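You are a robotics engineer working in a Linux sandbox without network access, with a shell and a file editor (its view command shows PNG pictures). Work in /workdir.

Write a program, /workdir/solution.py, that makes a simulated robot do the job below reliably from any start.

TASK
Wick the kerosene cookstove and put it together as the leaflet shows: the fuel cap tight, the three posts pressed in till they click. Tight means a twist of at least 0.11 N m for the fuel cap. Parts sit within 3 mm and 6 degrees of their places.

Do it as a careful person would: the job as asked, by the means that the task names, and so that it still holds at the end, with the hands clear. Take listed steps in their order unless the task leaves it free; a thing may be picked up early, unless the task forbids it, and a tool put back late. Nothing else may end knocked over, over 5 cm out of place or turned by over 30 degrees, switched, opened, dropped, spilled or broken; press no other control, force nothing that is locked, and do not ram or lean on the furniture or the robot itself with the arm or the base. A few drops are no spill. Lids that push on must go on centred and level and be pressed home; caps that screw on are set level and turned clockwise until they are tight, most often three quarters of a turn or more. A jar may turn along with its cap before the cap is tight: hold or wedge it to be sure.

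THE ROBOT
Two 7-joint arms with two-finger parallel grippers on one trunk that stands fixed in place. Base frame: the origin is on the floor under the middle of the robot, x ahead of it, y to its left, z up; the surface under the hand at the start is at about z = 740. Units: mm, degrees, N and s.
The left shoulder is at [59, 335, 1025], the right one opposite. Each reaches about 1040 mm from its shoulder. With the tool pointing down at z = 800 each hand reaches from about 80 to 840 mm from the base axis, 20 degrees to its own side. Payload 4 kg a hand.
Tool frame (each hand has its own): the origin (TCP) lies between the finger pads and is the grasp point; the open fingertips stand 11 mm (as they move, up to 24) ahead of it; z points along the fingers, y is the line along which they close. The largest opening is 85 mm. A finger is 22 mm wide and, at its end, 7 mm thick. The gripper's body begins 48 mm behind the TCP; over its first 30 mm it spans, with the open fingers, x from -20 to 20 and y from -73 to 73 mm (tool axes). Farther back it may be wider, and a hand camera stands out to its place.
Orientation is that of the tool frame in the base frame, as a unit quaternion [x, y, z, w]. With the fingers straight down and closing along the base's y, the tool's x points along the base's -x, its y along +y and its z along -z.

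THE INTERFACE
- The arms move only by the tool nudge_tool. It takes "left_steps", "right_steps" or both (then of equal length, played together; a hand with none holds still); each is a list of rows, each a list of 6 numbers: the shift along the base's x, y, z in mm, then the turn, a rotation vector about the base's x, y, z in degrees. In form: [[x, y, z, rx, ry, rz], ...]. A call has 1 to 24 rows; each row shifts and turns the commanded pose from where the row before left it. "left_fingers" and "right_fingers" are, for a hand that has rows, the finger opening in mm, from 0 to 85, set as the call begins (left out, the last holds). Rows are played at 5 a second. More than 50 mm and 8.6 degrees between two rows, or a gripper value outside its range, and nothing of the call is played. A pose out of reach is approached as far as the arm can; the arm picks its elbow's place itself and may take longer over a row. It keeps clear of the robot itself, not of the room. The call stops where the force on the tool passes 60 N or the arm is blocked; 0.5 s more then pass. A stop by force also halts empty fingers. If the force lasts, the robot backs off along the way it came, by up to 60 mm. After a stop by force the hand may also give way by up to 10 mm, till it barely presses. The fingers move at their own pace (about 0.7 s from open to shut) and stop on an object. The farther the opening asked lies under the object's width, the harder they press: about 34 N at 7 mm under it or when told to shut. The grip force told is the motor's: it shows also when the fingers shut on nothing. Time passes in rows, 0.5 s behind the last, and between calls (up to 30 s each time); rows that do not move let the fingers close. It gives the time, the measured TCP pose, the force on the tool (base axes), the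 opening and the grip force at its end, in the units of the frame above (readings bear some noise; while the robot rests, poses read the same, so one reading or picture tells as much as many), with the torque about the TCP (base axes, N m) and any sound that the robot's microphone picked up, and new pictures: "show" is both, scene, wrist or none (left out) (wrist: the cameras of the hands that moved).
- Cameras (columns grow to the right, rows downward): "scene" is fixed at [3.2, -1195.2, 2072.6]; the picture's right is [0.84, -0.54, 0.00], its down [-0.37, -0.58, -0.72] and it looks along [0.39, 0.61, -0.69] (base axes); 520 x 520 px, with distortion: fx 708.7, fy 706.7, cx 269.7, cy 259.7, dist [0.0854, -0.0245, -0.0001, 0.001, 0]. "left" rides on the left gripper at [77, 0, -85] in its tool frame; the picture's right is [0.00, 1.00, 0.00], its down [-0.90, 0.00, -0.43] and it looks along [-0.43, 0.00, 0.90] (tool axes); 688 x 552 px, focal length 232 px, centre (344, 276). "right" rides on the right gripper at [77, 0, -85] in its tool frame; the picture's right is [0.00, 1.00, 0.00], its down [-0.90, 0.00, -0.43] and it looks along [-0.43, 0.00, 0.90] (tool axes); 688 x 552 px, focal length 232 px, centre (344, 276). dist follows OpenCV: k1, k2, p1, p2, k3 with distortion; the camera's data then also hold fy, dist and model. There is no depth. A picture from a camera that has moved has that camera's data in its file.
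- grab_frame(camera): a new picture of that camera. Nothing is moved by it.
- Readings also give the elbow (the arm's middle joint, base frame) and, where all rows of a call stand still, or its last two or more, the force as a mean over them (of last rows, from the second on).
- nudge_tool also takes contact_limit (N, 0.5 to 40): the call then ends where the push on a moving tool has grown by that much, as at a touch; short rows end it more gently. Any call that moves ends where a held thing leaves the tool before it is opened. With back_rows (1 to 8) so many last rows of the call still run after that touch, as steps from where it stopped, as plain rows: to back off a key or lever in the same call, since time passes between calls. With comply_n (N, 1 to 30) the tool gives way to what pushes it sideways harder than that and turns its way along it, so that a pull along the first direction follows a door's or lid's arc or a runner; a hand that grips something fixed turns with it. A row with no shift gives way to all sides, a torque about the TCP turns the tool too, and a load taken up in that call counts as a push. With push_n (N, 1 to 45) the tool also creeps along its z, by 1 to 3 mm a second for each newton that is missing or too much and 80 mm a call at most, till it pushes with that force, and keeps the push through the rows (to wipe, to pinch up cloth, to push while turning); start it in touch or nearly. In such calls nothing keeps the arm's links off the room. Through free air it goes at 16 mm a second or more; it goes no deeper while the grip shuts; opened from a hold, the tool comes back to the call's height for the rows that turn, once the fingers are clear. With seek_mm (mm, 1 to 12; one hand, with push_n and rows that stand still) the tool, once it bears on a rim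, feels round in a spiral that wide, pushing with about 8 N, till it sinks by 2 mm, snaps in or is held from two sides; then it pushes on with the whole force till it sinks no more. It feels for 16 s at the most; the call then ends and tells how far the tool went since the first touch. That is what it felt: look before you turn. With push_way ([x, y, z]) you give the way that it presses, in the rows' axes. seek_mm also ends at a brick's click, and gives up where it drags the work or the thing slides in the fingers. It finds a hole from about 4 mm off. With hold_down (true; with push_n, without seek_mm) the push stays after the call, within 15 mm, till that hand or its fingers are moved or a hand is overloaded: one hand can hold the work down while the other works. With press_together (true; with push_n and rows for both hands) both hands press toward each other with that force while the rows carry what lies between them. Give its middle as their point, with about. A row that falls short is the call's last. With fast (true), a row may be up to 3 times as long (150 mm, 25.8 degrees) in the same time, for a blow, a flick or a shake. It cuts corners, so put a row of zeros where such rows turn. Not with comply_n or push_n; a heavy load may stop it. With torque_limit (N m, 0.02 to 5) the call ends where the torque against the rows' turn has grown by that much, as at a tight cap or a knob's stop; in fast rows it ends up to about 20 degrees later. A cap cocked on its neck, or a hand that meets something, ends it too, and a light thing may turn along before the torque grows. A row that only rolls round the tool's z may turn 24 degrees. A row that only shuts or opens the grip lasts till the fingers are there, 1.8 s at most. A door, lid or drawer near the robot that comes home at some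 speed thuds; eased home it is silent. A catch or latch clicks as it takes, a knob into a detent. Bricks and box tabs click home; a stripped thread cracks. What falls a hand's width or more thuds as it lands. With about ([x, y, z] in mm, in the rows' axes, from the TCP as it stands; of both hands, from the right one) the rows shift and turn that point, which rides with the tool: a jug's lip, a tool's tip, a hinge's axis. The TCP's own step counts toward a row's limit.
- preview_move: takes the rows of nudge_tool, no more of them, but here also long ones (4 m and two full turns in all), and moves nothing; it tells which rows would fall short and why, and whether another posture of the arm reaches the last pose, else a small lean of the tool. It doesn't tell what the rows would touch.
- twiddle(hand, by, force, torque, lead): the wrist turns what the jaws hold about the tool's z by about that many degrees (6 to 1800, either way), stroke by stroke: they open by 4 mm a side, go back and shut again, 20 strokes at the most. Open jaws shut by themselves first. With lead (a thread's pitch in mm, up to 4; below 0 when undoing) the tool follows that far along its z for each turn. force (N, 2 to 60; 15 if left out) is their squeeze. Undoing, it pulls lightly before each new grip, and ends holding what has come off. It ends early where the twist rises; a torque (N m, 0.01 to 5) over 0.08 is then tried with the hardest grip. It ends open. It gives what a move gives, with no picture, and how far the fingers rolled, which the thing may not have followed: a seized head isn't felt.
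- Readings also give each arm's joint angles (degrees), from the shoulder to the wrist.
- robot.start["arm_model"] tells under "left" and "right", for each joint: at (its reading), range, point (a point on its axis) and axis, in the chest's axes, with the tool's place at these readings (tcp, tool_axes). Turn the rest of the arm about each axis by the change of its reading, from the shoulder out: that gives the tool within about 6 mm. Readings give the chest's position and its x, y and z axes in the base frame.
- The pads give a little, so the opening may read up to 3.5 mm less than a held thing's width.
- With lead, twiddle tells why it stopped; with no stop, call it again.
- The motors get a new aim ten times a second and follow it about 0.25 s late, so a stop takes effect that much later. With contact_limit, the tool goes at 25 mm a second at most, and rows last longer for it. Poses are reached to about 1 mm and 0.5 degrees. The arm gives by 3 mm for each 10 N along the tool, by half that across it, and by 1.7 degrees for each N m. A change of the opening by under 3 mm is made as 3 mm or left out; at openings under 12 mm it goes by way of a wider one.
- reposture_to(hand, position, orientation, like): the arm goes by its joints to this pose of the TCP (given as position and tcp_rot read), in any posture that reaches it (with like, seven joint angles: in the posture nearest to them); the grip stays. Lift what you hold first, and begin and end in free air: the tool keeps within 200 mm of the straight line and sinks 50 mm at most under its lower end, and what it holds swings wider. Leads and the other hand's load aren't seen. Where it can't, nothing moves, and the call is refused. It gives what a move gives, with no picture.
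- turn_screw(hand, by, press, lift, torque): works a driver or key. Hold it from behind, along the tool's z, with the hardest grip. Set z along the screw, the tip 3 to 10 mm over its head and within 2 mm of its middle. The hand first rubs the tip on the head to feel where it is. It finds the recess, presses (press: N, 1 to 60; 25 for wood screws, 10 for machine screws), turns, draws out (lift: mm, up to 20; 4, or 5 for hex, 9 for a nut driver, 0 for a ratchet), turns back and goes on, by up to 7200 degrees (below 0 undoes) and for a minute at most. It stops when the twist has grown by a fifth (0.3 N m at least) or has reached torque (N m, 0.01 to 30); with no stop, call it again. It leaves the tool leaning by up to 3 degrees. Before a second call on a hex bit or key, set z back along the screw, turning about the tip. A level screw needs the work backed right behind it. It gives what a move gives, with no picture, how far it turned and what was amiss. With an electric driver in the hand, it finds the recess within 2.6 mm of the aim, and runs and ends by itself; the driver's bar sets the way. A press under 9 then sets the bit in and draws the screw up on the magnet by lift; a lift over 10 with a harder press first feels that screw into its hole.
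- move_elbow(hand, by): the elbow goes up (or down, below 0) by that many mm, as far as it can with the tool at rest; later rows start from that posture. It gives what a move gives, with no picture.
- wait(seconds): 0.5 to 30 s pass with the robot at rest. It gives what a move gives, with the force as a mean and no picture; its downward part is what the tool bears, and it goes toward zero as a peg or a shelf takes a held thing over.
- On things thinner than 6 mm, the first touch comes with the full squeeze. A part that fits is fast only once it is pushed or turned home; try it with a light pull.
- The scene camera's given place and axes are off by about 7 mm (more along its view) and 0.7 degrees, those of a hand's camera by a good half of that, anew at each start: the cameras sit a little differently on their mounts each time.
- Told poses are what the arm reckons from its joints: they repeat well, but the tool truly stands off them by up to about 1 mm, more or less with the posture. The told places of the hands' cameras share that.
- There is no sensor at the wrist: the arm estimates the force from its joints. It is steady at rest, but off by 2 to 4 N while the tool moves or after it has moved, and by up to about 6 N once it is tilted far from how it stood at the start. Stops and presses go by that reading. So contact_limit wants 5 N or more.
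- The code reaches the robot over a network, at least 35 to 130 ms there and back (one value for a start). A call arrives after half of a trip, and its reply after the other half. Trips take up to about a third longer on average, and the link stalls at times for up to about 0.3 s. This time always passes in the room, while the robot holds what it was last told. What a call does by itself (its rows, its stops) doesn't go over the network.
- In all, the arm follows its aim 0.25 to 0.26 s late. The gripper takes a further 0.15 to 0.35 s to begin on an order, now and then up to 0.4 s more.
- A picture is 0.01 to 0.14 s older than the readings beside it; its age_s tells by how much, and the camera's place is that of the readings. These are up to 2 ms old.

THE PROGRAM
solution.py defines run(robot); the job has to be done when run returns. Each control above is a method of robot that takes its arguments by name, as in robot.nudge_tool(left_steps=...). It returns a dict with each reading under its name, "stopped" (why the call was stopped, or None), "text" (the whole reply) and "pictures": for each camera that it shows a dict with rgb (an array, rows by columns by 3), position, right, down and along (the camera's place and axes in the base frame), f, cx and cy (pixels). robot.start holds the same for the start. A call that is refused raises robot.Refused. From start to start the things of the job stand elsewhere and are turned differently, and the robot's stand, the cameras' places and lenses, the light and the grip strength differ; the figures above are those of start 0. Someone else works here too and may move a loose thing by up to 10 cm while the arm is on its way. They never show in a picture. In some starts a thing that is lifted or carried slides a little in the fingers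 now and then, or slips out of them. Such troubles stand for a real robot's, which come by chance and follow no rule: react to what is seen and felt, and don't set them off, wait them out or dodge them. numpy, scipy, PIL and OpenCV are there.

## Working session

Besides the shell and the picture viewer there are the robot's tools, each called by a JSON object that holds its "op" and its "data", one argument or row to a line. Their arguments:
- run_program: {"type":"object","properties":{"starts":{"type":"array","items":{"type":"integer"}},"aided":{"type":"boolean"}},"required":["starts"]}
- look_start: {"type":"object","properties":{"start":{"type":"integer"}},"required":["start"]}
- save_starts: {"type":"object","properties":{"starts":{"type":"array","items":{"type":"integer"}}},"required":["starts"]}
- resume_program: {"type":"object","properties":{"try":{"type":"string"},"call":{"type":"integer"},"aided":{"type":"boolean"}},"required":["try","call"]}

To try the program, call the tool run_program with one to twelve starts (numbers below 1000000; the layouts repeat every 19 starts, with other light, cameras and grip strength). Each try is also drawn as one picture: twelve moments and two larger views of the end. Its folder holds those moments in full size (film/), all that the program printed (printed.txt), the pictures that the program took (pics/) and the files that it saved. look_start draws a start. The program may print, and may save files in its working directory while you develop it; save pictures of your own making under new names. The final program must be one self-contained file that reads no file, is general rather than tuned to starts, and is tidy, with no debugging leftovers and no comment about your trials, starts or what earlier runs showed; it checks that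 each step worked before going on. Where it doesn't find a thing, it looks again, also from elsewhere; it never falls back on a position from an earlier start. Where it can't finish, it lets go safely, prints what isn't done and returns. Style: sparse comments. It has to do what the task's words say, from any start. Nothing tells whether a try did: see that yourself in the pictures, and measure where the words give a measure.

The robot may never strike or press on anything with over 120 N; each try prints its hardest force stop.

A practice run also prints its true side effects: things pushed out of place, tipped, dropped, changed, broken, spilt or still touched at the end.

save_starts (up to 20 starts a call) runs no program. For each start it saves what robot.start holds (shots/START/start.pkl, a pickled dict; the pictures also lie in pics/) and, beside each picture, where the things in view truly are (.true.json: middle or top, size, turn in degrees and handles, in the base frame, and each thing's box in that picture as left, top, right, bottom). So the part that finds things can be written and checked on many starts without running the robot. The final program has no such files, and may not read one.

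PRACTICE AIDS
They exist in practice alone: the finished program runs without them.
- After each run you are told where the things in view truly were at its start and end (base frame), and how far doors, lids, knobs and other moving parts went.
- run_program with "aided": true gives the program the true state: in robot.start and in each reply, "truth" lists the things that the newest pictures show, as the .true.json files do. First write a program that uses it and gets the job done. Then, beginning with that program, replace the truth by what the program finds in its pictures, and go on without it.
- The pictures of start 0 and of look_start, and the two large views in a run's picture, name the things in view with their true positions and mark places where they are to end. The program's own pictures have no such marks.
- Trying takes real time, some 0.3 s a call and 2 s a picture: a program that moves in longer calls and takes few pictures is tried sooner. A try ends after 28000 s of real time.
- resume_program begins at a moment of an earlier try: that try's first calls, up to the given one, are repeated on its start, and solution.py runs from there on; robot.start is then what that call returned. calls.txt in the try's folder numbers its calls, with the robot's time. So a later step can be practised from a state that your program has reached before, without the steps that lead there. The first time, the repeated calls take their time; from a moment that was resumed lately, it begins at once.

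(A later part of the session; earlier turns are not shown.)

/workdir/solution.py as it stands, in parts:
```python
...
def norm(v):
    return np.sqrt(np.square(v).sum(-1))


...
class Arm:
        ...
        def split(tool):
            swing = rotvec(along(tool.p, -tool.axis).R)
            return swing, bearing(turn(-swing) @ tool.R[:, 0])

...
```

{"op": "run_program", "data": {
  "starts": [206,207,208,209,210,211,212]
}}

```text
start 206: the program ran to its end; ended at 694 s after 443 calls; force stops 0; side effects: none; picture: runs/034_start206/film.png
truly, at the start (base frame, mm): cotton wick middle [545.0, 155.0, 781.0], turned -90.0 degrees; cotton wick middle [545.0, 203.0, 781.0], turned -90.0 degrees; cotton wick middle [545.0, 251.0, 781.0], turned -90.0 degrees; cotton wick middle [545.0, 299.0, 781.0], turned -90.0 degrees; cotton wick middle [497.0, 155.0, 781.0], turned -90.0 degrees; cotton wick middle [497.0, 203.0, 781.0], turned -90.0 degrees; cotton wick middle [497.0, 251.0, 781.0], turned -90.0 degrees; cotton wick middle [497.0, 299.0, 781.0], turned -90.0 degrees; narrow flame sleeve middle [506.0, -375.0, 787.0], turned 89.0 degrees; flame spreader middle [643.0, -320.0, 764.0], turned 96.0 degrees; wide flame sleeve middle [764.0, -337.0, 793.0], turned -18.0 degrees; burner casing middle [728.0, -205.0, 799.0], turned -90.0 degrees; pot ring middle [685.0, 250.0, 764.0], turned -90.0 degrees; fuel cap middle [608.0, -421.0, 755.0], turned 175.0 degrees; stove post middle [515.0, -170.0, 820.0], turned -90.0 degrees; stove post middle [515.0, -230.0, 820.0], turned -90.0 degrees
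truly, at the end (base frame, mm): cotton wick middle [651.0, -35.0, 841.0], turned -75.0 degrees; narrow flame sleeve middle [625.0, -10.0, 877.0], turned 44.0 degrees; flame spreader middle [625.0, -9.0, 917.0], turned 55.0 degrees; wide flame sleeve middle [626.0, -10.0, 883.0], turned 12.0 degrees; burner casing middle [625.0, -10.0, 889.0], turned -75.0 degrees; pot ring middle [626.0, -10.0, 949.0], turned -90.0 degrees; fuel cap middle [535.0, -10.0, 834.0], turned 83.0 degrees; stove post middle [708.0, -10.0, 881.0], turned -153.0 degrees; stove post middle [584.0, 62.0, 881.0], turned -56.0 degrees; stove post middle [584.0, -82.0, 881.0], turned -133.0 degrees

start 207: the program ran to its end; ended at 850 s after 551 calls; force stops 0; side effects: none; picture: runs/034_start207/film.png
truly, at the start (base frame, mm): cotton wick middle [645.0, 155.0, 781.0], turned -90.0 degrees; cotton wick middle [645.0, 203.0, 781.0], turned -90.0 degrees; cotton wick middle [645.0, 251.0, 781.0], turned -90.0 degrees; cotton wick middle [645.0, 299.0, 781.0], turned -90.0 degrees; cotton wick middle [597.0, 155.0, 781.0], turned -90.0 degrees; cotton wick middle [597.0, 203.0, 781.0], turned -90.0 degrees; cotton wick middle [597.0, 251.0, 781.0], turned -90.0 degrees; cotton wick middle [597.0, 299.0, 781.0], turned -90.0 degrees; narrow flame sleeve middle [673.0, -256.0, 787.0], turned -128.0 degrees; flame spreader middle [556.0, -338.0, 760.0], turned -92.0 degrees; wide flame sleeve middle [659.0, -424.0, 791.0], turned -104.0 degrees; burner casing middle [828.0, -205.0, 799.0], turned -90.0 degrees; pot ring middle [785.0, 250.0, 764.0], turned -90.0 degrees; fuel cap middle [575.0, -218.0, 761.0], turned -91.0 degrees; stove post middle [615.0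, -170.0, 820.0], turned -90.0 degrees; stove post middle [615.0, -230.0, 820.0], turned -90.0 degrees
truly, at the end (base frame, mm): cotton wick middle [751.0, -35.0, 841.0], turned -107.0 degrees; cotton wick middle [760.0, -10.0, 841.0], turned -166.0 degrees; narrow flame sleeve middle [725.0, -10.0, 877.0], turned -98.0 degrees; flame spreader middle [726.0, -9.0, 917.0], turned 146.0 degrees; wide flame sleeve middle [725.0, -10.0, 883.0], turned -135.0 degrees; burner casing middle [725.0, -9.0, 889.0], turned -72.0 degrees; pot ring middle [725.0, -10.0, 949.0], turned -91.0 degrees; fuel cap middle [635.0, -10.0, 834.0], turned 120.0 degrees; stove post middle [808.0, -10.0, 881.0], turned -62.0 degrees; stove post middle [683.0, 62.0, 881.0], turned -146.0 degrees; stove post middle [683.0, -81.0, 881.0], turned -24.0 degrees
the wide flame sleeve slipped out of the hand; trying again
the fingers missed the wide flame sleeve; trying again
the wide flame sleeve slipped out of the hand; trying again
the burner casing slipped out of the hand; trying again

start 208: the program ran to its end; ended at 962 s after 498 calls; force stops 0; side effects: none; picture: runs/034_start208/film.png
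truly, at the start (base frame, mm): cotton wick middle [645.0, 255.0, 781.0], turned -90.0 degrees; cotton wick middle [645.0, 303.0, 781.0], turned -90.0 degrees; cotton wick middle [645.0, 351.0, 781.0], turned -90.0 degrees; cotton wick middle [645.0, 399.0, 781.0], turned -90.0 degrees; cotton wick middle [597.0, 255.0, 781.0], turned -90.0 degrees; cotton wick middle [597.0, 303.0, 781.0], turned -90.0 degrees; cotton wick middle [597.0, 351.0, 781.0], turned -90.0 degrees; cotton wick middle [597.0, 399.0, 781.0], turned -90.0 degrees; narrow flame sleeve middle [683.0, -105.0, 787.0], turned 89.0 degrees; flame spreader middle [695.0, -195.0, 764.0], turned -109.0 degrees; wide flame sleeve middle [897.0, -315.0, 788.0], turned 1.0 degrees; burner casing middle [828.0, -105.0, 799.0], turned -90.0 degrees; pot ring middle [785.0, 350.0, 764.0], turned -90.0 degrees; fuel cap middle [878.0, -207.0, 761.0], turned -172.0 degrees; stove post middle [615.0, -70.0, 820.0], turned -90.0 degrees; stove post middle [615.0, -130.0, 820.0], turned -90.0 degrees
truly, at the end (base frame, mm): cotton wick middle [751.0, 65.0, 841.0], turned -16.0 degrees; cotton wick middle [725.0, 54.0, 841.0], turned -16.0 degrees; cotton wick middle [700.0, 64.0, 841.0], turned -151.0 degrees; cotton wick middle [700.0, 115.0, 841.0], turned -119.0 degrees; cotton wick middle [761.0, 90.0, 841.0], turned -151.0 degrees; cotton wick middle [750.0, 116.0, 841.0], turned -92.0 degrees; cotton wick middle [725.0, 126.0, 841.0], turned -179.0 degrees; cotton wick middle [638.0, 380.0, 756.0], turned 91.0 degrees; narrow flame sleeve middle [683.0, -105.0, 787.0], turned 89.0 degrees; flame spreader middle [695.0, -195.0, 764.0], turned -109.0 degrees; wide flame sleeve middle [1036.0, -255.0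, 786.0], turned 146.0 degrees; burner casing middle [828.0, -105.0, 799.0], turned -90.0 degrees; pot ring middle [785.0, 350.0, 764.0], turned -90.0 degrees; fuel cap middle [635.0, 90.0, 834.0], turned -51.0 degrees; stove post middle [615.0, -70.0, 820.0], turned -90.0 degrees; stove post middle [615.0, -130.0, 820.0], turned -90.0 degrees
the wide flame sleeve slipped out of the hand; trying again
the wick slipped out of the hand; trying again
the wick is out of reach; trying again
the wick is out of reach; trying again
the wick is out of reach; trying again
the wick is out of reach; trying again
Stopped: the wick is not to be found. Not done: wick, narrow flame sleeve, flame spreader, wide flame sleeve, burner casing, stove post, stove post, stove post, pot ring.

start 209: the program ran to its end; ended at 766 s after 481 calls; force stops 0; side effects: none; picture: runs/034_start209/film.png
truly, at the start (base frame, mm): cotton wick middle [595.0, 105.0, 781.0], turned -90.0 degrees; cotton wick middle [595.0, 153.0, 781.0], turned -90.0 degrees; cotton wick middle [595.0, 201.0, 781.0], turned -90.0 degrees; cotton wick middle [595.0, 249.0, 781.0], turned -90.0 degrees; cotton wick middle [547.0, 105.0, 781.0], turned -90.0 degrees; cotton wick middle [547.0, 153.0, 781.0], turned -90.0 degrees; cotton wick middle [547.0, 201.0, 781.0], turned -90.0 degrees; cotton wick middle [547.0, 249.0, 781.0], turned -90.0 degrees; narrow flame sleeve middle [497.0, -213.0, 782.0], turned -106.0 degrees; flame spreader middle [659.0, -239.0, 764.0], turned -8.0 degrees; wide flame sleeve middle [760.0, -450.0, 793.0], turned 65.0 degrees; burner casing middle [778.0, -255.0, 799.0], turned -90.0 degrees; pot ring middle [715.0, 209.0, 764.0], turned -89.0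 degrees; fuel cap middle [591.0, -420.0, 761.0], turned -116.0 degrees; stove post middle [565.0, -220.0, 820.0], turned -90.0 degrees; stove post middle [565.0, -280.0, 820.0], turned -90.0 degrees
truly, at the end (base frame, mm): cotton wick middle [701.0, -85.0, 841.0], turned -88.0 degrees; narrow flame sleeve middle [675.0, -60.0, 877.0], turned -127.0 degrees; flame spreader middle [675.0, -59.0, 917.0], turned 82.0 degrees; wide flame sleeve middle [674.0, -61.0, 883.0], turned 92.0 degrees; burner casing middle [674.0, -61.0, 889.0], turned -42.0 degrees; pot ring middle [675.0, -60.0, 949.0], turned -90.0 degrees; fuel cap middle [585.0, -60.0, 834.0], turned 3.0 degrees; stove post middle [758.0, -60.0, 881.0], turned -131.0 degrees; stove post middle [633.0, -132.0, 881.0], turned -121.0 degrees

start 210: the program ran to its end; ended at 694 s after 445 calls; force stops 0; side effects: none; picture: runs/034_start210/film.png
truly, at the start (base frame, mm): cotton wick middle [595.0, 205.0, 781.0], turned -90.0 degrees; cotton wick middle [595.0, 253.0, 781.0], turned -90.0 degrees; cotton wick middle [595.0, 301.0, 781.0], turned -90.0 degrees; cotton wick middle [595.0, 349.0, 781.0], turned -90.0 degrees; cotton wick middle [547.0, 205.0, 781.0], turned -90.0 degrees; cotton wick middle [547.0, 253.0, 781.0], turned -90.0 degrees; cotton wick middle [547.0, 301.0, 781.0], turned -90.0 degrees; cotton wick middle [547.0, 349.0, 781.0], turned -90.0 degrees; narrow flame sleeve middle [588.0, -332.0, 787.0], turned 91.0 degrees; flame spreader middle [669.0, -312.0, 764.0], turned -167.0 degrees; wide flame sleeve middle [797.0, -337.0, 793.0], turned 164.0 degrees; burner casing middle [778.0, -155.0, 799.0], turned -90.0 degrees; pot ring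 middle [735.0, 300.0, 764.0], turned -90.0 degrees; fuel cap middle [509.0, -264.0, 756.0], turned -62.0 degrees; stove post middle [565.0, -120.0, 820.0], turned -90.0 degrees; stove post middle [565.0, -180.0, 820.0], turned -90.0 degrees
truly, at the end (base frame, mm): narrow flame sleeve middle [675.0, 40.0, 877.0], turned 60.0 degrees; flame spreader middle [675.0, 40.0, 917.0], turned 163.0 degrees; wide flame sleeve middle [675.0, 40.0, 883.0], turned -131.0 degrees; burner casing middle [675.0, 40.0, 889.0], turned -90.0 degrees; pot ring middle [675.0, 39.0, 949.0], turned -90.0 degrees; fuel cap middle [585.0, 40.0, 834.0], turned 121.0 degrees; stove post middle [758.0, 40.0, 881.0], turned -15.0 degrees; stove post middle [634.0, 112.0, 881.0], turned -56.0 degrees; stove post middle [633.0, -32.0, 881.0], turned -118.0 degrees

start 211: the program ran to its end; ended at 727 s after 468 calls; force stops 0; side effects: none; picture: runs/034_start211/film.png
truly, at the start (base frame, mm): cotton wick middle [645.0, 155.0, 781.0], turned -90.0 degrees; cotton wick middle [645.0, 203.0, 781.0], turned -90.0 degrees; cotton wick middle [645.0, 251.0, 781.0], turned -90.0 degrees; cotton wick middle [645.0, 299.0, 781.0], turned -90.0 degrees; cotton wick middle [597.0, 155.0, 781.0], turned -90.0 degrees; cotton wick middle [597.0, 203.0, 781.0], turned -90.0 degrees; cotton wick middle [597.0, 251.0, 781.0], turned -90.0 degrees; cotton wick middle [597.0, 299.0, 781.0], turned -90.0 degrees; narrow flame sleeve middle [650.0, -405.0, 787.0], turned -9.0 degrees; flame spreader middle [710.0, -280.0, 764.0], turned -90.0 degrees; wide flame sleeve middle [869.0, -345.0, 793.0], turned -70.0 degrees; burner casing middle [828.0, -205.0, 799.0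], turned -90.0 degrees; pot ring middle [785.0, 250.0, 764.0], turned -90.0 degrees; fuel cap middle [515.0, -315.0, 749.0], turned -11.0 degrees; stove post middle [615.0, -170.0, 820.0], turned -90.0 degrees; stove post middle [615.0, -230.0, 820.0], turned -90.0 degrees
truly, at the end (base frame, mm): cotton wick middle [751.0, -35.0, 841.0], turned -105.0 degrees; narrow flame sleeve middle [725.0, -9.0, 877.0], turned -54.0 degrees; flame spreader middle [725.0, -9.0, 917.0], turned -120.0 degrees; wide flame sleeve middle [725.0, -11.0, 883.0], turned -55.0 degrees; burner casing middle [726.0, -10.0, 889.0], turned -26.0 degrees; pot ring middle [726.0, -10.0, 949.0], turned -90.0 degrees; fuel cap middle [635.0, -10.0, 834.0], turned 60.0 degrees; stove post middle [808.0, -10.0, 881.0], turned -60.0 degrees; stove post middle [683.0, -82.0, 881.0], turned -28.0 degrees

start 212: the program ran to its end; ended at 735 s after 459 calls; force stops 0; side effects: none; picture: runs/034_start212/film.png
truly, at the start (base frame, mm): cotton wick middle [545.0, 55.0, 781.0], turned -90.0 degrees; cotton wick middle [545.0, 103.0, 781.0], turned -90.0 degrees; cotton wick middle [545.0, 151.0, 781.0], turned -90.0 degrees; cotton wick middle [545.0, 199.0, 781.0], turned -90.0 degrees; cotton wick middle [497.0, 55.0, 781.0], turned -90.0 degrees; cotton wick middle [497.0, 103.0, 781.0], turned -90.0 degrees; cotton wick middle [497.0, 151.0, 781.0], turned -90.0 degrees; cotton wick middle [497.0, 199.0, 781.0], turned -90.0 degrees; narrow flame sleeve middle [482.0, -464.0, 787.0], turned 114.0 degrees; flame spreader middle [571.0, -401.0, 764.0], turned -180.0 degrees; wide flame sleeve middle [774.0, -443.0, 793.0], turned -101.0 degrees;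 burner casing middle [728.0, -305.0, 799.0], turned -90.0 degrees; pot ring middle [685.0, 150.0, 764.0], turned -90.0 degrees; fuel cap middle [545.0, -556.0, 749.0], turned 100.0 degrees; stove post middle [515.0, -270.0, 820.0], turned -90.0 degrees; stove post middle [515.0, -330.0, 820.0], turned -90.0 degrees
truly, at the end (base frame, mm): cotton wick middle [625.0, -146.0, 841.0], turned -150.0 degrees; narrow flame sleeve middle [625.0, -110.0, 877.0], turned 100.0 degrees; flame spreader middle [625.0, -110.0, 917.0], turned -29.0 degrees; wide flame sleeve middle [625.0, -110.0, 883.0], turned -71.0 degrees; burner casing middle [625.0, -110.0, 889.0], turned -89.0 degrees; pot ring middle [625.0, -111.0, 949.0], turned -90.0 degrees; fuel cap middle [535.0, -110.0, 834.0], turned 66.0 degrees; stove post middle [708.0, -110.0, 881.0], turned -43.0 degrees; stove post middle [584.0, -38.0, 881.0], turned -163.0 degrees; stove post middle [583.0, -182.0, 881.0], turned -28.0 degrees
```

```bash
cd /workdir && cp solution.py solution_v7_final.py && cat > t35.py <<'E'
import glob,re,numpy as np,collections
N=collections.Counter()
for f in sorted(glob.glob('runs/01[4-9]*/log.txt')+glob.glob('runs/0[23]*/log.txt')):
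    out=[]
    for l in open(f):
        m=re.match(r'## load (.*) nominal err\[(.*)\] tilt ([\d.]+)/(\d+)',l)
        if m:
            e=np.array(m[2].split(),float); N[m[1]]+=1; t=int(m[4]); t=min(t,180-t); t0=float(m[3]); t0=min(t0,180-t0)
            if 3.8<np.linalg.norm(e)<40: out.append(f'{m[1][:6]}{e.round().astype(int).tolist()}/{round(t-t0)}')
    if out: print(f[5:-8],*out[:7])
print(N)
E
python t35.py | cut -c1-200; head -3 runs/034_start207/calls.txt | cut -c1-250; grep -n -i 'left the tool' runs/034_start20[78]/calls.txt runs/029_start200/calls.txt | cut -c1-260
```

```text
1 5.4 s nudge_tool
2 6.4 s nudge_tool
3 11.5 s nudge_toolTraceback (most recent call last):
  File "/workdir/t35.py", line 8, in <module>
    e=np.array(m[2].split(),float); N[m[1]]+=1; t=int(m[4]); t=min(t,180-t); t0=float(m[3]); t0=min(t0,180-t0)
ValueError: could not convert string to float: '-1.9]'
```

```bash
cd /workdir && cmp solution.py solution_v7_final.py && echo same && wc -l solution.py && ls | head -100
```

```text
same
1730 solution.py
build.sh
c9.pkl
c9l.pkl
c9r.pkl
calls.sh
dr.py
ed.py
fit0.py
fit1.py
geo.py
kin.py
lg.sh
lib0.py
lib1.py
m.py
mont.py
mounts.pkl
o0.txt
o1.txt
off.py
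p2.py
p3.py
pics
prof.py
runs
shots
solution.py
solution_v6_final.py
solution_v7_final.py
src
src_v3
src_v4
src_v5
src_v6
src_v7
start0
t1.py
t10.py
t11.py
t12.py
t13.py
t14.py
t15.py
t16.py
t2.py
t20.py
t21.py
t22.py
t23.py
t24.py
t25.py
t26.py
t27.py
t28.py
t29.py
t3.py
t30.py
t31.py
t32.py
t33.py
t34.py
t35.py
t4.py
t5.py
t6.py
t7.py
t8.py
t9.py
tr.py
tw.py
v
vw.py
x_cap.py
x_drop.py
x_flip.py
x_hdr.py
x_press.py
x_survey.py
x_unw.py
x_wdrop.py
x_wdrop2.py
x_wdrop3.py
```

{"op": "run_program", "data": {
  "starts": [213,214,215,216,217,218]
}}

```text
start 213: the program ran to its end; ended at 712 s after 456 calls; force stops 0; side effects: none; picture: runs/035_start213/film.png
truly, at the start (base frame, mm): cotton wick middle [545.0, 155.0, 781.0], turned -90.0 degrees; cotton wick middle [545.0, 203.0, 781.0], turned -90.0 degrees; cotton wick middle [545.0, 251.0, 781.0], turned -90.0 degrees; cotton wick middle [545.0, 299.0, 781.0], turned -90.0 degrees; cotton wick middle [497.0, 155.0, 781.0], turned -90.0 degrees; cotton wick middle [497.0, 203.0, 781.0], turned -90.0 degrees; cotton wick middle [497.0, 251.0, 781.0], turned -90.0 degrees; cotton wick middle [497.0, 299.0, 781.0], turned -90.0 degrees; narrow flame sleeve middle [615.0, -190.0, 787.0], turned -90.0 degrees; flame spreader middle [458.0, -111.0, 760.0], turned 85.0 degrees; wide flame sleeve middle [801.0, -404.0, 788.0], turned 55.0 degrees; burner casing middle [728.0, -205.0, 799.0], turned -90.0 degrees; pot ring middle [670.0, 310.0, 764.0], turned -176.0 degrees; fuel cap middle [641.0, -354.0, 761.0], turned -26.0 degrees; stove post middle [515.0, -170.0, 820.0], turned -90.0 degrees; stove post middle [515.0, -230.0, 820.0], turned -90.0 degrees
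truly, at the end (base frame, mm): flame spreader middle [625.0, -11.0, 917.0], turned -80.0 degrees; wide flame sleeve middle [626.0, -10.0, 883.0], turned 133.0 degrees; burner casing middle [624.0, -10.0, 889.0], turned -15.0 degrees; pot ring middle [625.0, -9.0, 949.0], turned 150.0 degrees; fuel cap middle [535.0, -10.0, 834.0], turned 154.0 degrees; stove post middle [708.0, -10.0, 881.0], turned -150.0 degrees; stove post middle [583.0, 62.0, 881.0], turned -58.0 degrees; stove post middle [583.0, -82.0, 881.0], turned -133.0 degrees
the fuel cap is not where it was; trying again

start 214: the program ran to its end; ended at 776 s after 505 calls; force stops 0; side effects: none; picture: runs/035_start214/film.png
truly, at the start (base frame, mm): cotton wick middle [595.0, 255.0, 781.0], turned -90.0 degrees; cotton wick middle [595.0, 303.0, 781.0], turned -90.0 degrees; cotton wick middle [595.0, 351.0, 781.0], turned -90.0 degrees; cotton wick middle [595.0, 399.0, 781.0], turned -90.0 degrees; cotton wick middle [547.0, 255.0, 781.0], turned -90.0 degrees; cotton wick middle [547.0, 303.0, 781.0], turned -90.0 degrees; cotton wick middle [547.0, 351.0, 781.0], turned -90.0 degrees; cotton wick middle [547.0, 399.0, 781.0], turned -90.0 degrees; narrow flame sleeve middle [461.0, -85.0, 767.0], turned -86.0 degrees; flame spreader middle [570.0, -319.0, 761.0], turned 137.0 degrees; wide flame sleeve middle [803.0, -283.0, 793.0], turned 159.0 degrees; burner casing middle [778.0, -105.0, 799.0], turned -90.0 degrees; pot ring middle [722.0, 361.0, 764.0], turned 89.0 degrees; fuel cap middle [683.0, -156.0, 761.0], turned 132.0 degrees; stove post middle [565.0, -70.0, 820.0], turned -90.0 degrees; stove post middle [565.0, -130.0, 820.0], turned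 -90.0 degrees
truly, at the end (base frame, mm): cotton wick middle [700.0, 64.0, 841.0], turned 164.0 degrees; cotton wick middle [711.0, 90.0, 841.0], turned -30.0 degrees; cotton wick middle [700.0, 115.0, 841.0], turned 151.0 degrees; cotton wick middle [675.0, 126.0, 841.0], turned -79.0 degrees; flame spreader middle [675.0, 90.0, 917.0], turned -95.0 degrees; wide flame sleeve middle [674.0, 91.0, 883.0], turned 172.0 degrees; burner casing middle [675.0, 90.0, 889.0], turned -41.0 degrees; pot ring middle [675.0, 91.0, 949.0], turned 30.0 degrees; fuel cap middle [585.0, 90.0, 834.0], turned -92.0 degrees; stove post middle [758.0, 90.0, 881.0], turned -15.0 degrees; stove post middle [633.0, 162.0, 881.0], turned -49.0 degrees; stove post middle [633.0, 18.0, 881.0], turned -37.0 degrees
the narrow flame sleeve slipped out of the hand; trying again
the pot ring slipped out of the hand; trying again
the pot ring slipped out of the hand; trying again

start 215: the program ran to its end; ended at 1164 s after 633 calls; force stops 0; side effects: none; picture: runs/035_start215/film.png
truly, at the start (base frame, mm): cotton wick middle [545.0, 155.0, 781.0], turned -90.0 degrees; cotton wick middle [545.0, 203.0, 781.0], turned -90.0 degrees; cotton wick middle [545.0, 251.0, 781.0], turned -90.0 degrees; cotton wick middle [545.0, 299.0, 781.0], turned -90.0 degrees; cotton wick middle [497.0, 155.0, 781.0], turned -90.0 degrees; cotton wick middle [497.0, 203.0, 781.0], turned -90.0 degrees; cotton wick middle [497.0, 251.0, 781.0], turned -90.0 degrees; cotton wick middle [497.0, 299.0, 781.0], turned -90.0 degrees; narrow flame sleeve middle [625.0, -258.0, 787.0], turned 0.0 degrees; flame spreader middle [557.0, -346.0, 764.0], turned 2.0 degrees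; wide flame sleeve middle [766.0, -411.0, 789.0], turned 79.0 degrees; burner casing middle [728.0, -205.0, 799.0], turned -90.0 degrees; pot ring middle [685.0, 250.0, 764.0], turned -90.0 degrees; fuel cap middle [514.0, -457.0, 749.0], turned -7.0 degrees; stove post middle [515.0, -170.0, 820.0], turned -90.0 degrees; stove post middle [515.0, -230.0, 820.0], turned -90.0 degrees
truly, at the end (base frame, mm): cotton wick middle [650.0, -35.0, 841.0], turned -75.0 degrees; cotton wick middle [624.0, -46.0, 841.0], turned 0.0 degrees; cotton wick middle [599.0, -35.0, 841.0], turned -30.0 degrees; cotton wick middle [547.0, 224.0, 778.0], turned 175.0 degrees; cotton wick middle [661.0, -9.0, 841.0], turned -151.0 degrees; cotton wick middle [650.0, 15.0, 841.0], turned 164.0 degrees; cotton wick middle [624.0, 27.0, 841.0], turned 169.0 degrees; cotton wick middle [599.0, 16.0, 841.0], turned -120.0 degrees; narrow flame sleeve middle [625.0, -258.0, 787.0], turned 0.0 degrees; flame spreader middle [557.0, -346.0, 764.0], turned 2.0 degrees; wide flame sleeve middle [766.0, -411.0, 789.0], turned 79.0 degrees; burner casing middle [450.0, -470.0, 787.0], turned 151.0 degrees; pot ring middle [685.0, 250.0, 764.0], turned -90.0 degrees; fuel cap middle [535.0, -9.0, 834.0], turned -62.0 degrees; stove post middle [515.0, -170.0, 820.0], turned -90.0 degrees; stove post middle [515.0, -230.0, 820.0], turned -90.0 degrees
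the fuel cap slipped out of the hand; trying again
the wick slipped out of the hand; trying again
the fingers missed the wick; trying again
the fingers missed the wick; trying again
the fingers missed the wick; trying again
the fingers missed the wick; trying again
the wick is not where it was; trying again
the wick is not where it was; trying again
the wick is out of reach; trying again
the wick is not where it was; trying again
the wick is not where it was; trying again
the wick is out of reach; trying again
the wick is out of reach; trying again
the wick is not where it was; trying again
Stopped: the wick is not in its place. Not done: wick, narrow flame sleeve, flame spreader, wide flame sleeve, burner casing, stove post, stove post, stove post, pot ring.

start 216: the program ran to its end; ended at 717 s after 447 calls; force stops 0; side effects: none; picture: runs/035_start216/film.png
truly, at the start (base frame, mm): cotton wick middle [545.0, 155.0, 781.0], turned -90.0 degrees; cotton wick middle [545.0, 203.0, 781.0], turned -90.0 degrees; cotton wick middle [545.0, 251.0, 781.0], turned -90.0 degrees; cotton wick middle [545.0, 299.0, 781.0], turned -90.0 degrees; cotton wick middle [497.0, 155.0, 781.0], turned -90.0 degrees; cotton wick middle [497.0, 203.0, 781.0], turned -90.0 degrees; cotton wick middle [497.0, 251.0, 781.0], turned -90.0 degrees; cotton wick middle [497.0, 299.0, 781.0], turned -90.0 degrees; narrow flame sleeve middle [612.0, -374.0, 787.0], turned -3.0 degrees; flame spreader middle [488.0, -367.0, 764.0], turned -42.0 degrees; wide flame sleeve middle [772.0, -357.0, 793.0], turned -115.0 degrees; burner casing middle [728.0, -205.0, 799.0], turned -90.0 degrees; pot ring middle [730.0, 318.0, 764.0], turned 87.0 degrees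; fuel cap middle [459.0, -193.0, 756.0], turned -178.0 degrees; stove post middle [515.0, -170.0, 820.0], turned -90.0 degrees; stove post middle [515.0, -230.0, 820.0], turned -90.0 degrees
truly, at the end (base frame, mm): narrow flame sleeve middle [625.0, -10.0, 877.0], turned 71.0 degrees; flame spreader middle [625.0, -10.0, 917.0], turned -37.0 degrees; wide flame sleeve middle [626.0, -10.0, 883.0], turned -70.0 degrees; burner casing middle [625.0, -11.0, 889.0], turned -67.0 degrees; pot ring middle [624.0, -10.0, 949.0], turned 30.0 degrees; fuel cap middle [535.0, -10.0, 834.0], turned -178.0 degrees; stove post middle [708.0, -10.0, 881.0], turned -150.0 degrees; stove post middle [583.0, 62.0, 881.0], turned -54.0 degrees; stove post middle [584.0, -82.0, 881.0], turned -133.0 degrees

start 217: the program ran to its end; ended at 814 s after 513 calls; force stops 0; side effects: none; picture: runs/035_start217/film.png
truly, at the start (base frame, mm): cotton wick middle [595.0, 255.0, 781.0], turned -90.0 degrees; cotton wick middle [595.0, 303.0, 781.0], turned -90.0 degrees; cotton wick middle [595.0, 351.0, 781.0], turned -90.0 degrees; cotton wick middle [595.0, 399.0, 781.0], turned -90.0 degrees; cotton wick middle [547.0, 255.0, 781.0], turned -90.0 degrees; cotton wick middle [547.0, 303.0, 781.0], turned -90.0 degrees; cotton wick middle [547.0, 351.0, 781.0], turned -90.0 degrees; cotton wick middle [547.0, 399.0, 781.0], turned -90.0 degrees; narrow flame sleeve middle [499.0, 177.0, 782.0], turned 23.0 degrees; flame spreader middle [543.0, -286.0, 764.0], turned -42.0 degrees; wide flame sleeve middle [799.0, -268.0, 793.0], turned 149.0 degrees; burner casing middle [778.0, -105.0, 799.0], turned -90.0 degrees; pot ring middle [735.0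, 350.0, 764.0], turned -90.0 degrees; fuel cap middle [633.0, -211.0, 761.0], turned -25.0 degrees; stove post middle [565.0, -70.0, 820.0], turned -90.0 degrees; stove post middle [565.0, -130.0, 820.0], turned -90.0 degrees
truly, at the end (base frame, mm): narrow flame sleeve middle [675.0, 90.0, 877.0], turned -99.0 degrees; flame spreader middle [675.0, 91.0, 917.0], turned -72.0 degrees; wide flame sleeve middle [675.0, 90.0, 883.0], turned 161.0 degrees; burner casing middle [675.0, 89.0, 889.0], turned -35.0 degrees; pot ring middle [676.0, 89.0, 949.0], turned 150.0 degrees; fuel cap middle [585.0, 90.0, 834.0], turned 81.0 degrees; stove post middle [758.0, 90.0, 881.0], turned -15.0 degrees; stove post middle [634.0, 162.0, 881.0], turned -50.0 degrees; stove post middle [633.0, 18.0, 881.0], turned -38.0 degrees
the wick slipped out of the hand; trying again
the burner casing slipped out of the hand; trying again
the fingers missed the burner casing; trying again

start 218: the program ran to its end; ended at 698 s after 457 calls; force stops 0; side effects: none; picture: runs/035_start218/film.png
truly, at the start (base frame, mm): cotton wick middle [545.0, 155.0, 781.0], turned -90.0 degrees; cotton wick middle [545.0, 203.0, 781.0], turned -90.0 degrees; cotton wick middle [545.0, 251.0, 781.0], turned -90.0 degrees; cotton wick middle [545.0, 299.0, 781.0], turned -90.0 degrees; cotton wick middle [497.0, 155.0, 781.0], turned -90.0 degrees; cotton wick middle [497.0, 203.0, 781.0], turned -90.0 degrees; cotton wick middle [497.0, 251.0, 781.0], turned -90.0 degrees; cotton wick middle [497.0, 299.0, 781.0], turned -90.0 degrees; narrow flame sleeve middle [615.0, -190.0, 787.0], turned -90.0 degrees; flame spreader middle [610.0, -280.0, 764.0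], turned -90.0 degrees; wide flame sleeve middle [779.0, -381.0, 791.0], turned 106.0 degrees; burner casing middle [728.0, -205.0, 799.0], turned -90.0 degrees; pot ring middle [685.0, 250.0, 764.0], turned -90.0 degrees; fuel cap middle [531.0, -357.0, 761.0], turned -55.0 degrees; stove post middle [515.0, -170.0, 820.0], turned -90.0 degrees; stove post middle [515.0, -230.0, 820.0], turned -90.0 degrees
truly, at the end (base frame, mm): narrow flame sleeve middle [624.0, -10.0, 877.0], turned -30.0 degrees; flame spreader middle [624.0, -9.0, 917.0], turned -157.0 degrees; wide flame sleeve middle [624.0, -10.0, 883.0], turned 170.0 degrees; burner casing middle [625.0, -10.0, 889.0], turned -11.0 degrees; pot ring middle [625.0, -10.0, 949.0], turned -90.0 degrees; fuel cap middle [535.0, -10.0, 834.0], turned 78.0 degrees; stove post middle [708.0, -10.0, 881.0], turned -150.0 degrees; stove post middle [583.0, 62.0, 881.0], turned -55.0 degrees; stove post middle [583.0, -81.0, 881.0], turned -132.0 degrees
the wide flame sleeve is not where it was; trying again
```

```bash
cd /workdir && cat runs/035_start215/printed.txt; ls runs/035_start215 runs/035_start215/pics | head -50; ls runs/035_start215/pics | wc -l; cat calls.sh; cat lg.sh
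```

```text
the fuel cap slipped out of the hand; trying again
the wick slipped out of the hand; trying again
the fingers missed the wick; trying again
the fingers missed the wick; trying again
the fingers missed the wick; trying again
the fingers missed the wick; trying again
the wick is not where it was; trying again
the wick is not where it was; trying again
the wick is out of reach; trying again
the wick is not where it was; trying again
the wick is not where it was; trying again
the wick is out of reach; trying again
the wick is out of reach; trying again
the wick is not where it was; trying again
Stopped: the wick is not in its place. Not done: wick, narrow flame sleeve, flame spreader, wide flame sleeve, burner casing, stove post, stove post, stove post, pot ring.
runs/035_start215:
calls.txt
film
film.png
pics
printed.txt
solution.py

runs/035_start215/pics:
000_left.json
000_left.png
000_right.json
000_right.png
000_scene.json
000_scene.png
006_left.json
006_left.png
008_left.json
008_left.png
012_left.json
012_left.png
014_left.json
014_left.png
017_left.json
017_left.png
019_left.json
019_left.png
023_left.json
023_left.png
025_left.json
025_left.png
027_left.json
027_left.png
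030_left.json
030_left.png
034_right.json
034_right.png
036_right.json
036_right.png
039_right.json
039_right.png
043_right.json
043_right.png
045_right.json
045_right.png
049_right.json
049_right.png
051_right.json
051_right.png
054_right.json
312
#!/bin/bash
# calls.sh run viewA viewB
sed -n "/^view $2 /,/^view $3 /p" runs/$1/log.txt | grep -v '^## \(load\|stove\)' | sed "s/{'contact_limit': 7.0}/CL/; s/ ([0-9.]*)//; s/ T \[[^]]*\]//; s/ q \[[^]]*\]//; s/nudge //; s/(.* hand): //; s/_fingers//; s/, / /g" | cut -c1-${W:-110}
#!/bin/bash
# lg.sh run [from-regex] : dev notes, wicks left out
grep '^##\|^view' runs/$1/log.txt | awk '/^view/{v=$2;next}{print v, $0}' | sed -n "/${2:-plan}/,\$p" | sed 's/## //; s/flame sleeve//; s/  */ /g; s/\[ /[/g' | cut -c1-${W:-150}
```

View /workdir/runs/035_start215/film.png

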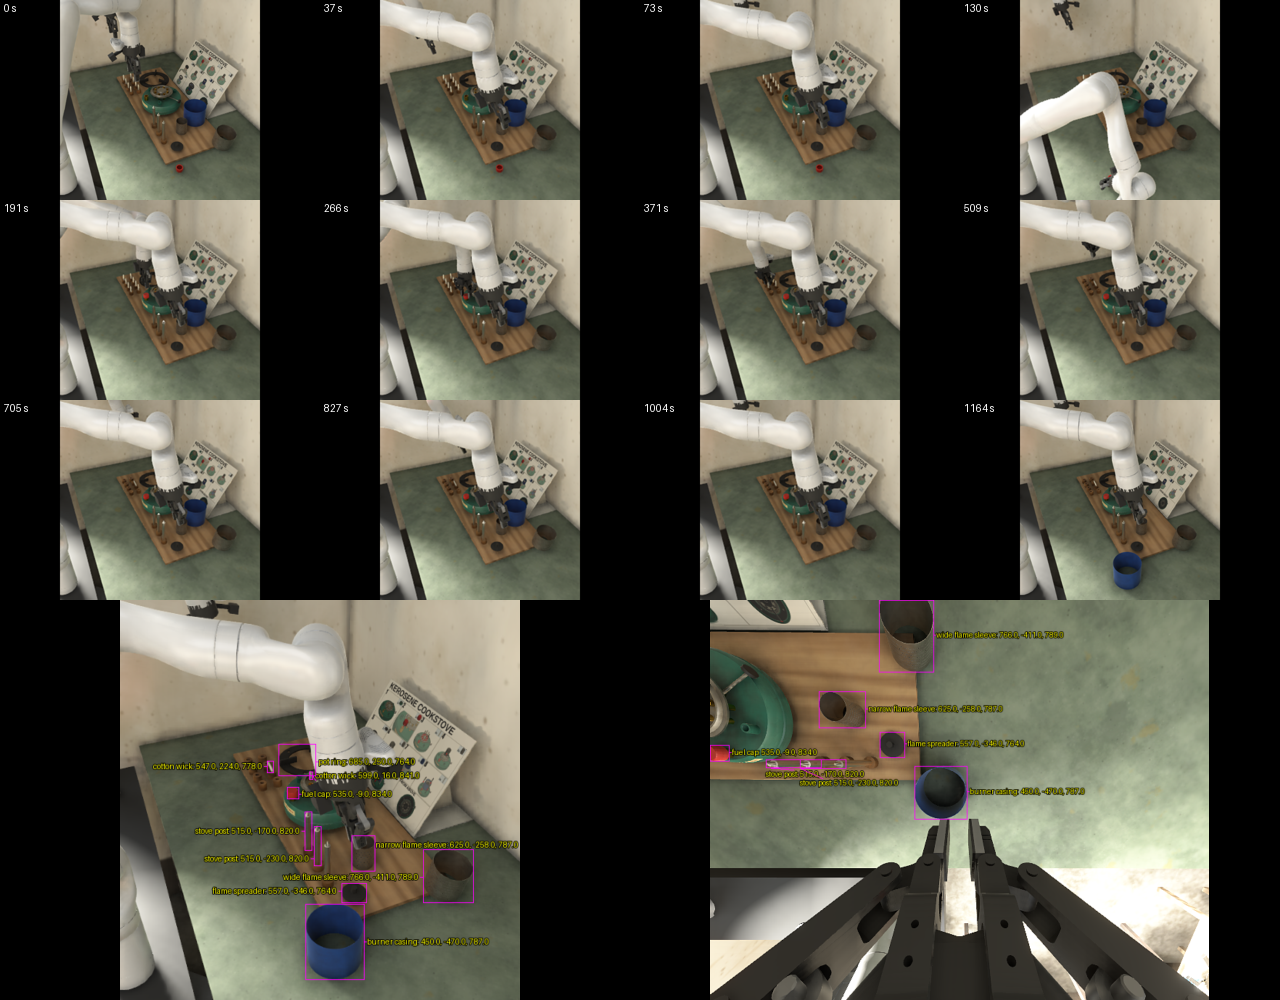

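```bash
cd /workdir; ls runs/035_start215/pics | grep png | tr '\n' ' '; echo; head -5 runs/035_start215/calls.txt | cut -c1-300; cat mont.py | head -40
```

```text
000_left.png 000_right.png 000_scene.png 006_left.png 008_left.png 012_left.png 014_left.png 017_left.png 019_left.png 023_left.png 025_left.png 027_left.png 030_left.png 034_right.png 036_right.png 039_right.png 043_right.png 045_right.png 049_right.png 051_right.png 054_right.png 056_right.png 062_right.png 072_right.png 074_right.png 077_right.png 079_right.png 084_right.png 095_right.png 106_right.png 115_right.png 123_right.png 217_left.png 222_left.png 229_left.png 238_left.png 241_left.png 250_left.png 257_left.png 260_left.png 268_left.png 274_left.png 278_left.png 287_left.png 295_left.png 298_left.png 305_left.png 313_left.png 316_left.png 325_left.png 332_left.png 335_left.png 343_left.png 349_left.png 352_left.png 363_left.png 365_left.png 367_left.png 369_left.png 372_left.png 384_left.png 387_left.png 389_left.png 391_left.png 394_left.png 405_left.png 407_left.png 409_left.png 411_left.png 416_left.png 428_left.png 430_left.png 432_left.png 434_left.png 437_left.png 448_left.png 450_left.png 452_left.png 454_left.png 459_right.png 465_left.png 467_left.png 469_left.png 471_left.png 477_right.png 483_left.png 485_left.png 487_left.png 489_left.png 492_left.png 495_left.png 497_left.png 499_left.png 503_left.png 505_left.png 507_left.png 509_left.png 512_left.png 514_left.png 516_left.png 518_left.png 524_right.png 527_right.png 529_right.png 531_right.png 533_right.png 537_right.png 539_right.png 541_right.png 543_right.png 549_left.png 551_left.png 553_left.png 555_left.png 560_right.png 562_right.png 564_right.png 566_right.png 569_right.png 572_right.png 574_right.png 576_right.png 578_right.png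 582_left.png 584_left.png 586_left.png 588_left.png 595_right.png 597_right.png 599_right.png 601_right.png 606_left.png 609_left.png 611_left.png 613_left.png 620_right.png 622_right.png 624_right.png 626_right.png 630_left.png 632_left.png 634_left.png 636_left.png 641_right.png 643_right.png 645_right.png 647_right.png 653_right.png 655_right.png 657_right.png 660_right.png 662_right.png 664_right.png 668_right.png 676_right.png 686_right.png 
1 5.4 s nudge_tool
2 6.4 s nudge_tool
3 11.3 s nudge_tool
4 11.4 s grab_frame
5 12.3 s nudge_tool
import sys
from PIL import Image
import numpy as np
# mont.py out cols scale [crop x0,y0,x1,y1] [rot] files
out=sys.argv[1]; cols=int(sys.argv[2]); sc=float(sys.argv[3]); a=sys.argv[4:]
crop=None; rot=False
if ',' in a[0]: crop=tuple(map(int,a.pop(0).split(',')))
if a[0]=='rot': rot=True; a.pop(0)
ims=[Image.open(f).convert('RGB') for f in a]
if crop: ims=[i.crop(crop) for i in ims]
if rot: ims=[i.rotate(180) for i in ims]
ims=[i.resize((int(i.width*sc),int(i.height*sc)),Image.LANCZOS) for i in ims]
w=max(i.width for i in ims); h=max(i.height for i in ims)
rows=(len(ims)+cols-1)//cols
M=Image.new('RGB',(w*cols,h*rows))
for k,i in enumerate(ims): M.paste(i,(k%cols*w,k//cols*h))
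M.save(out)
```

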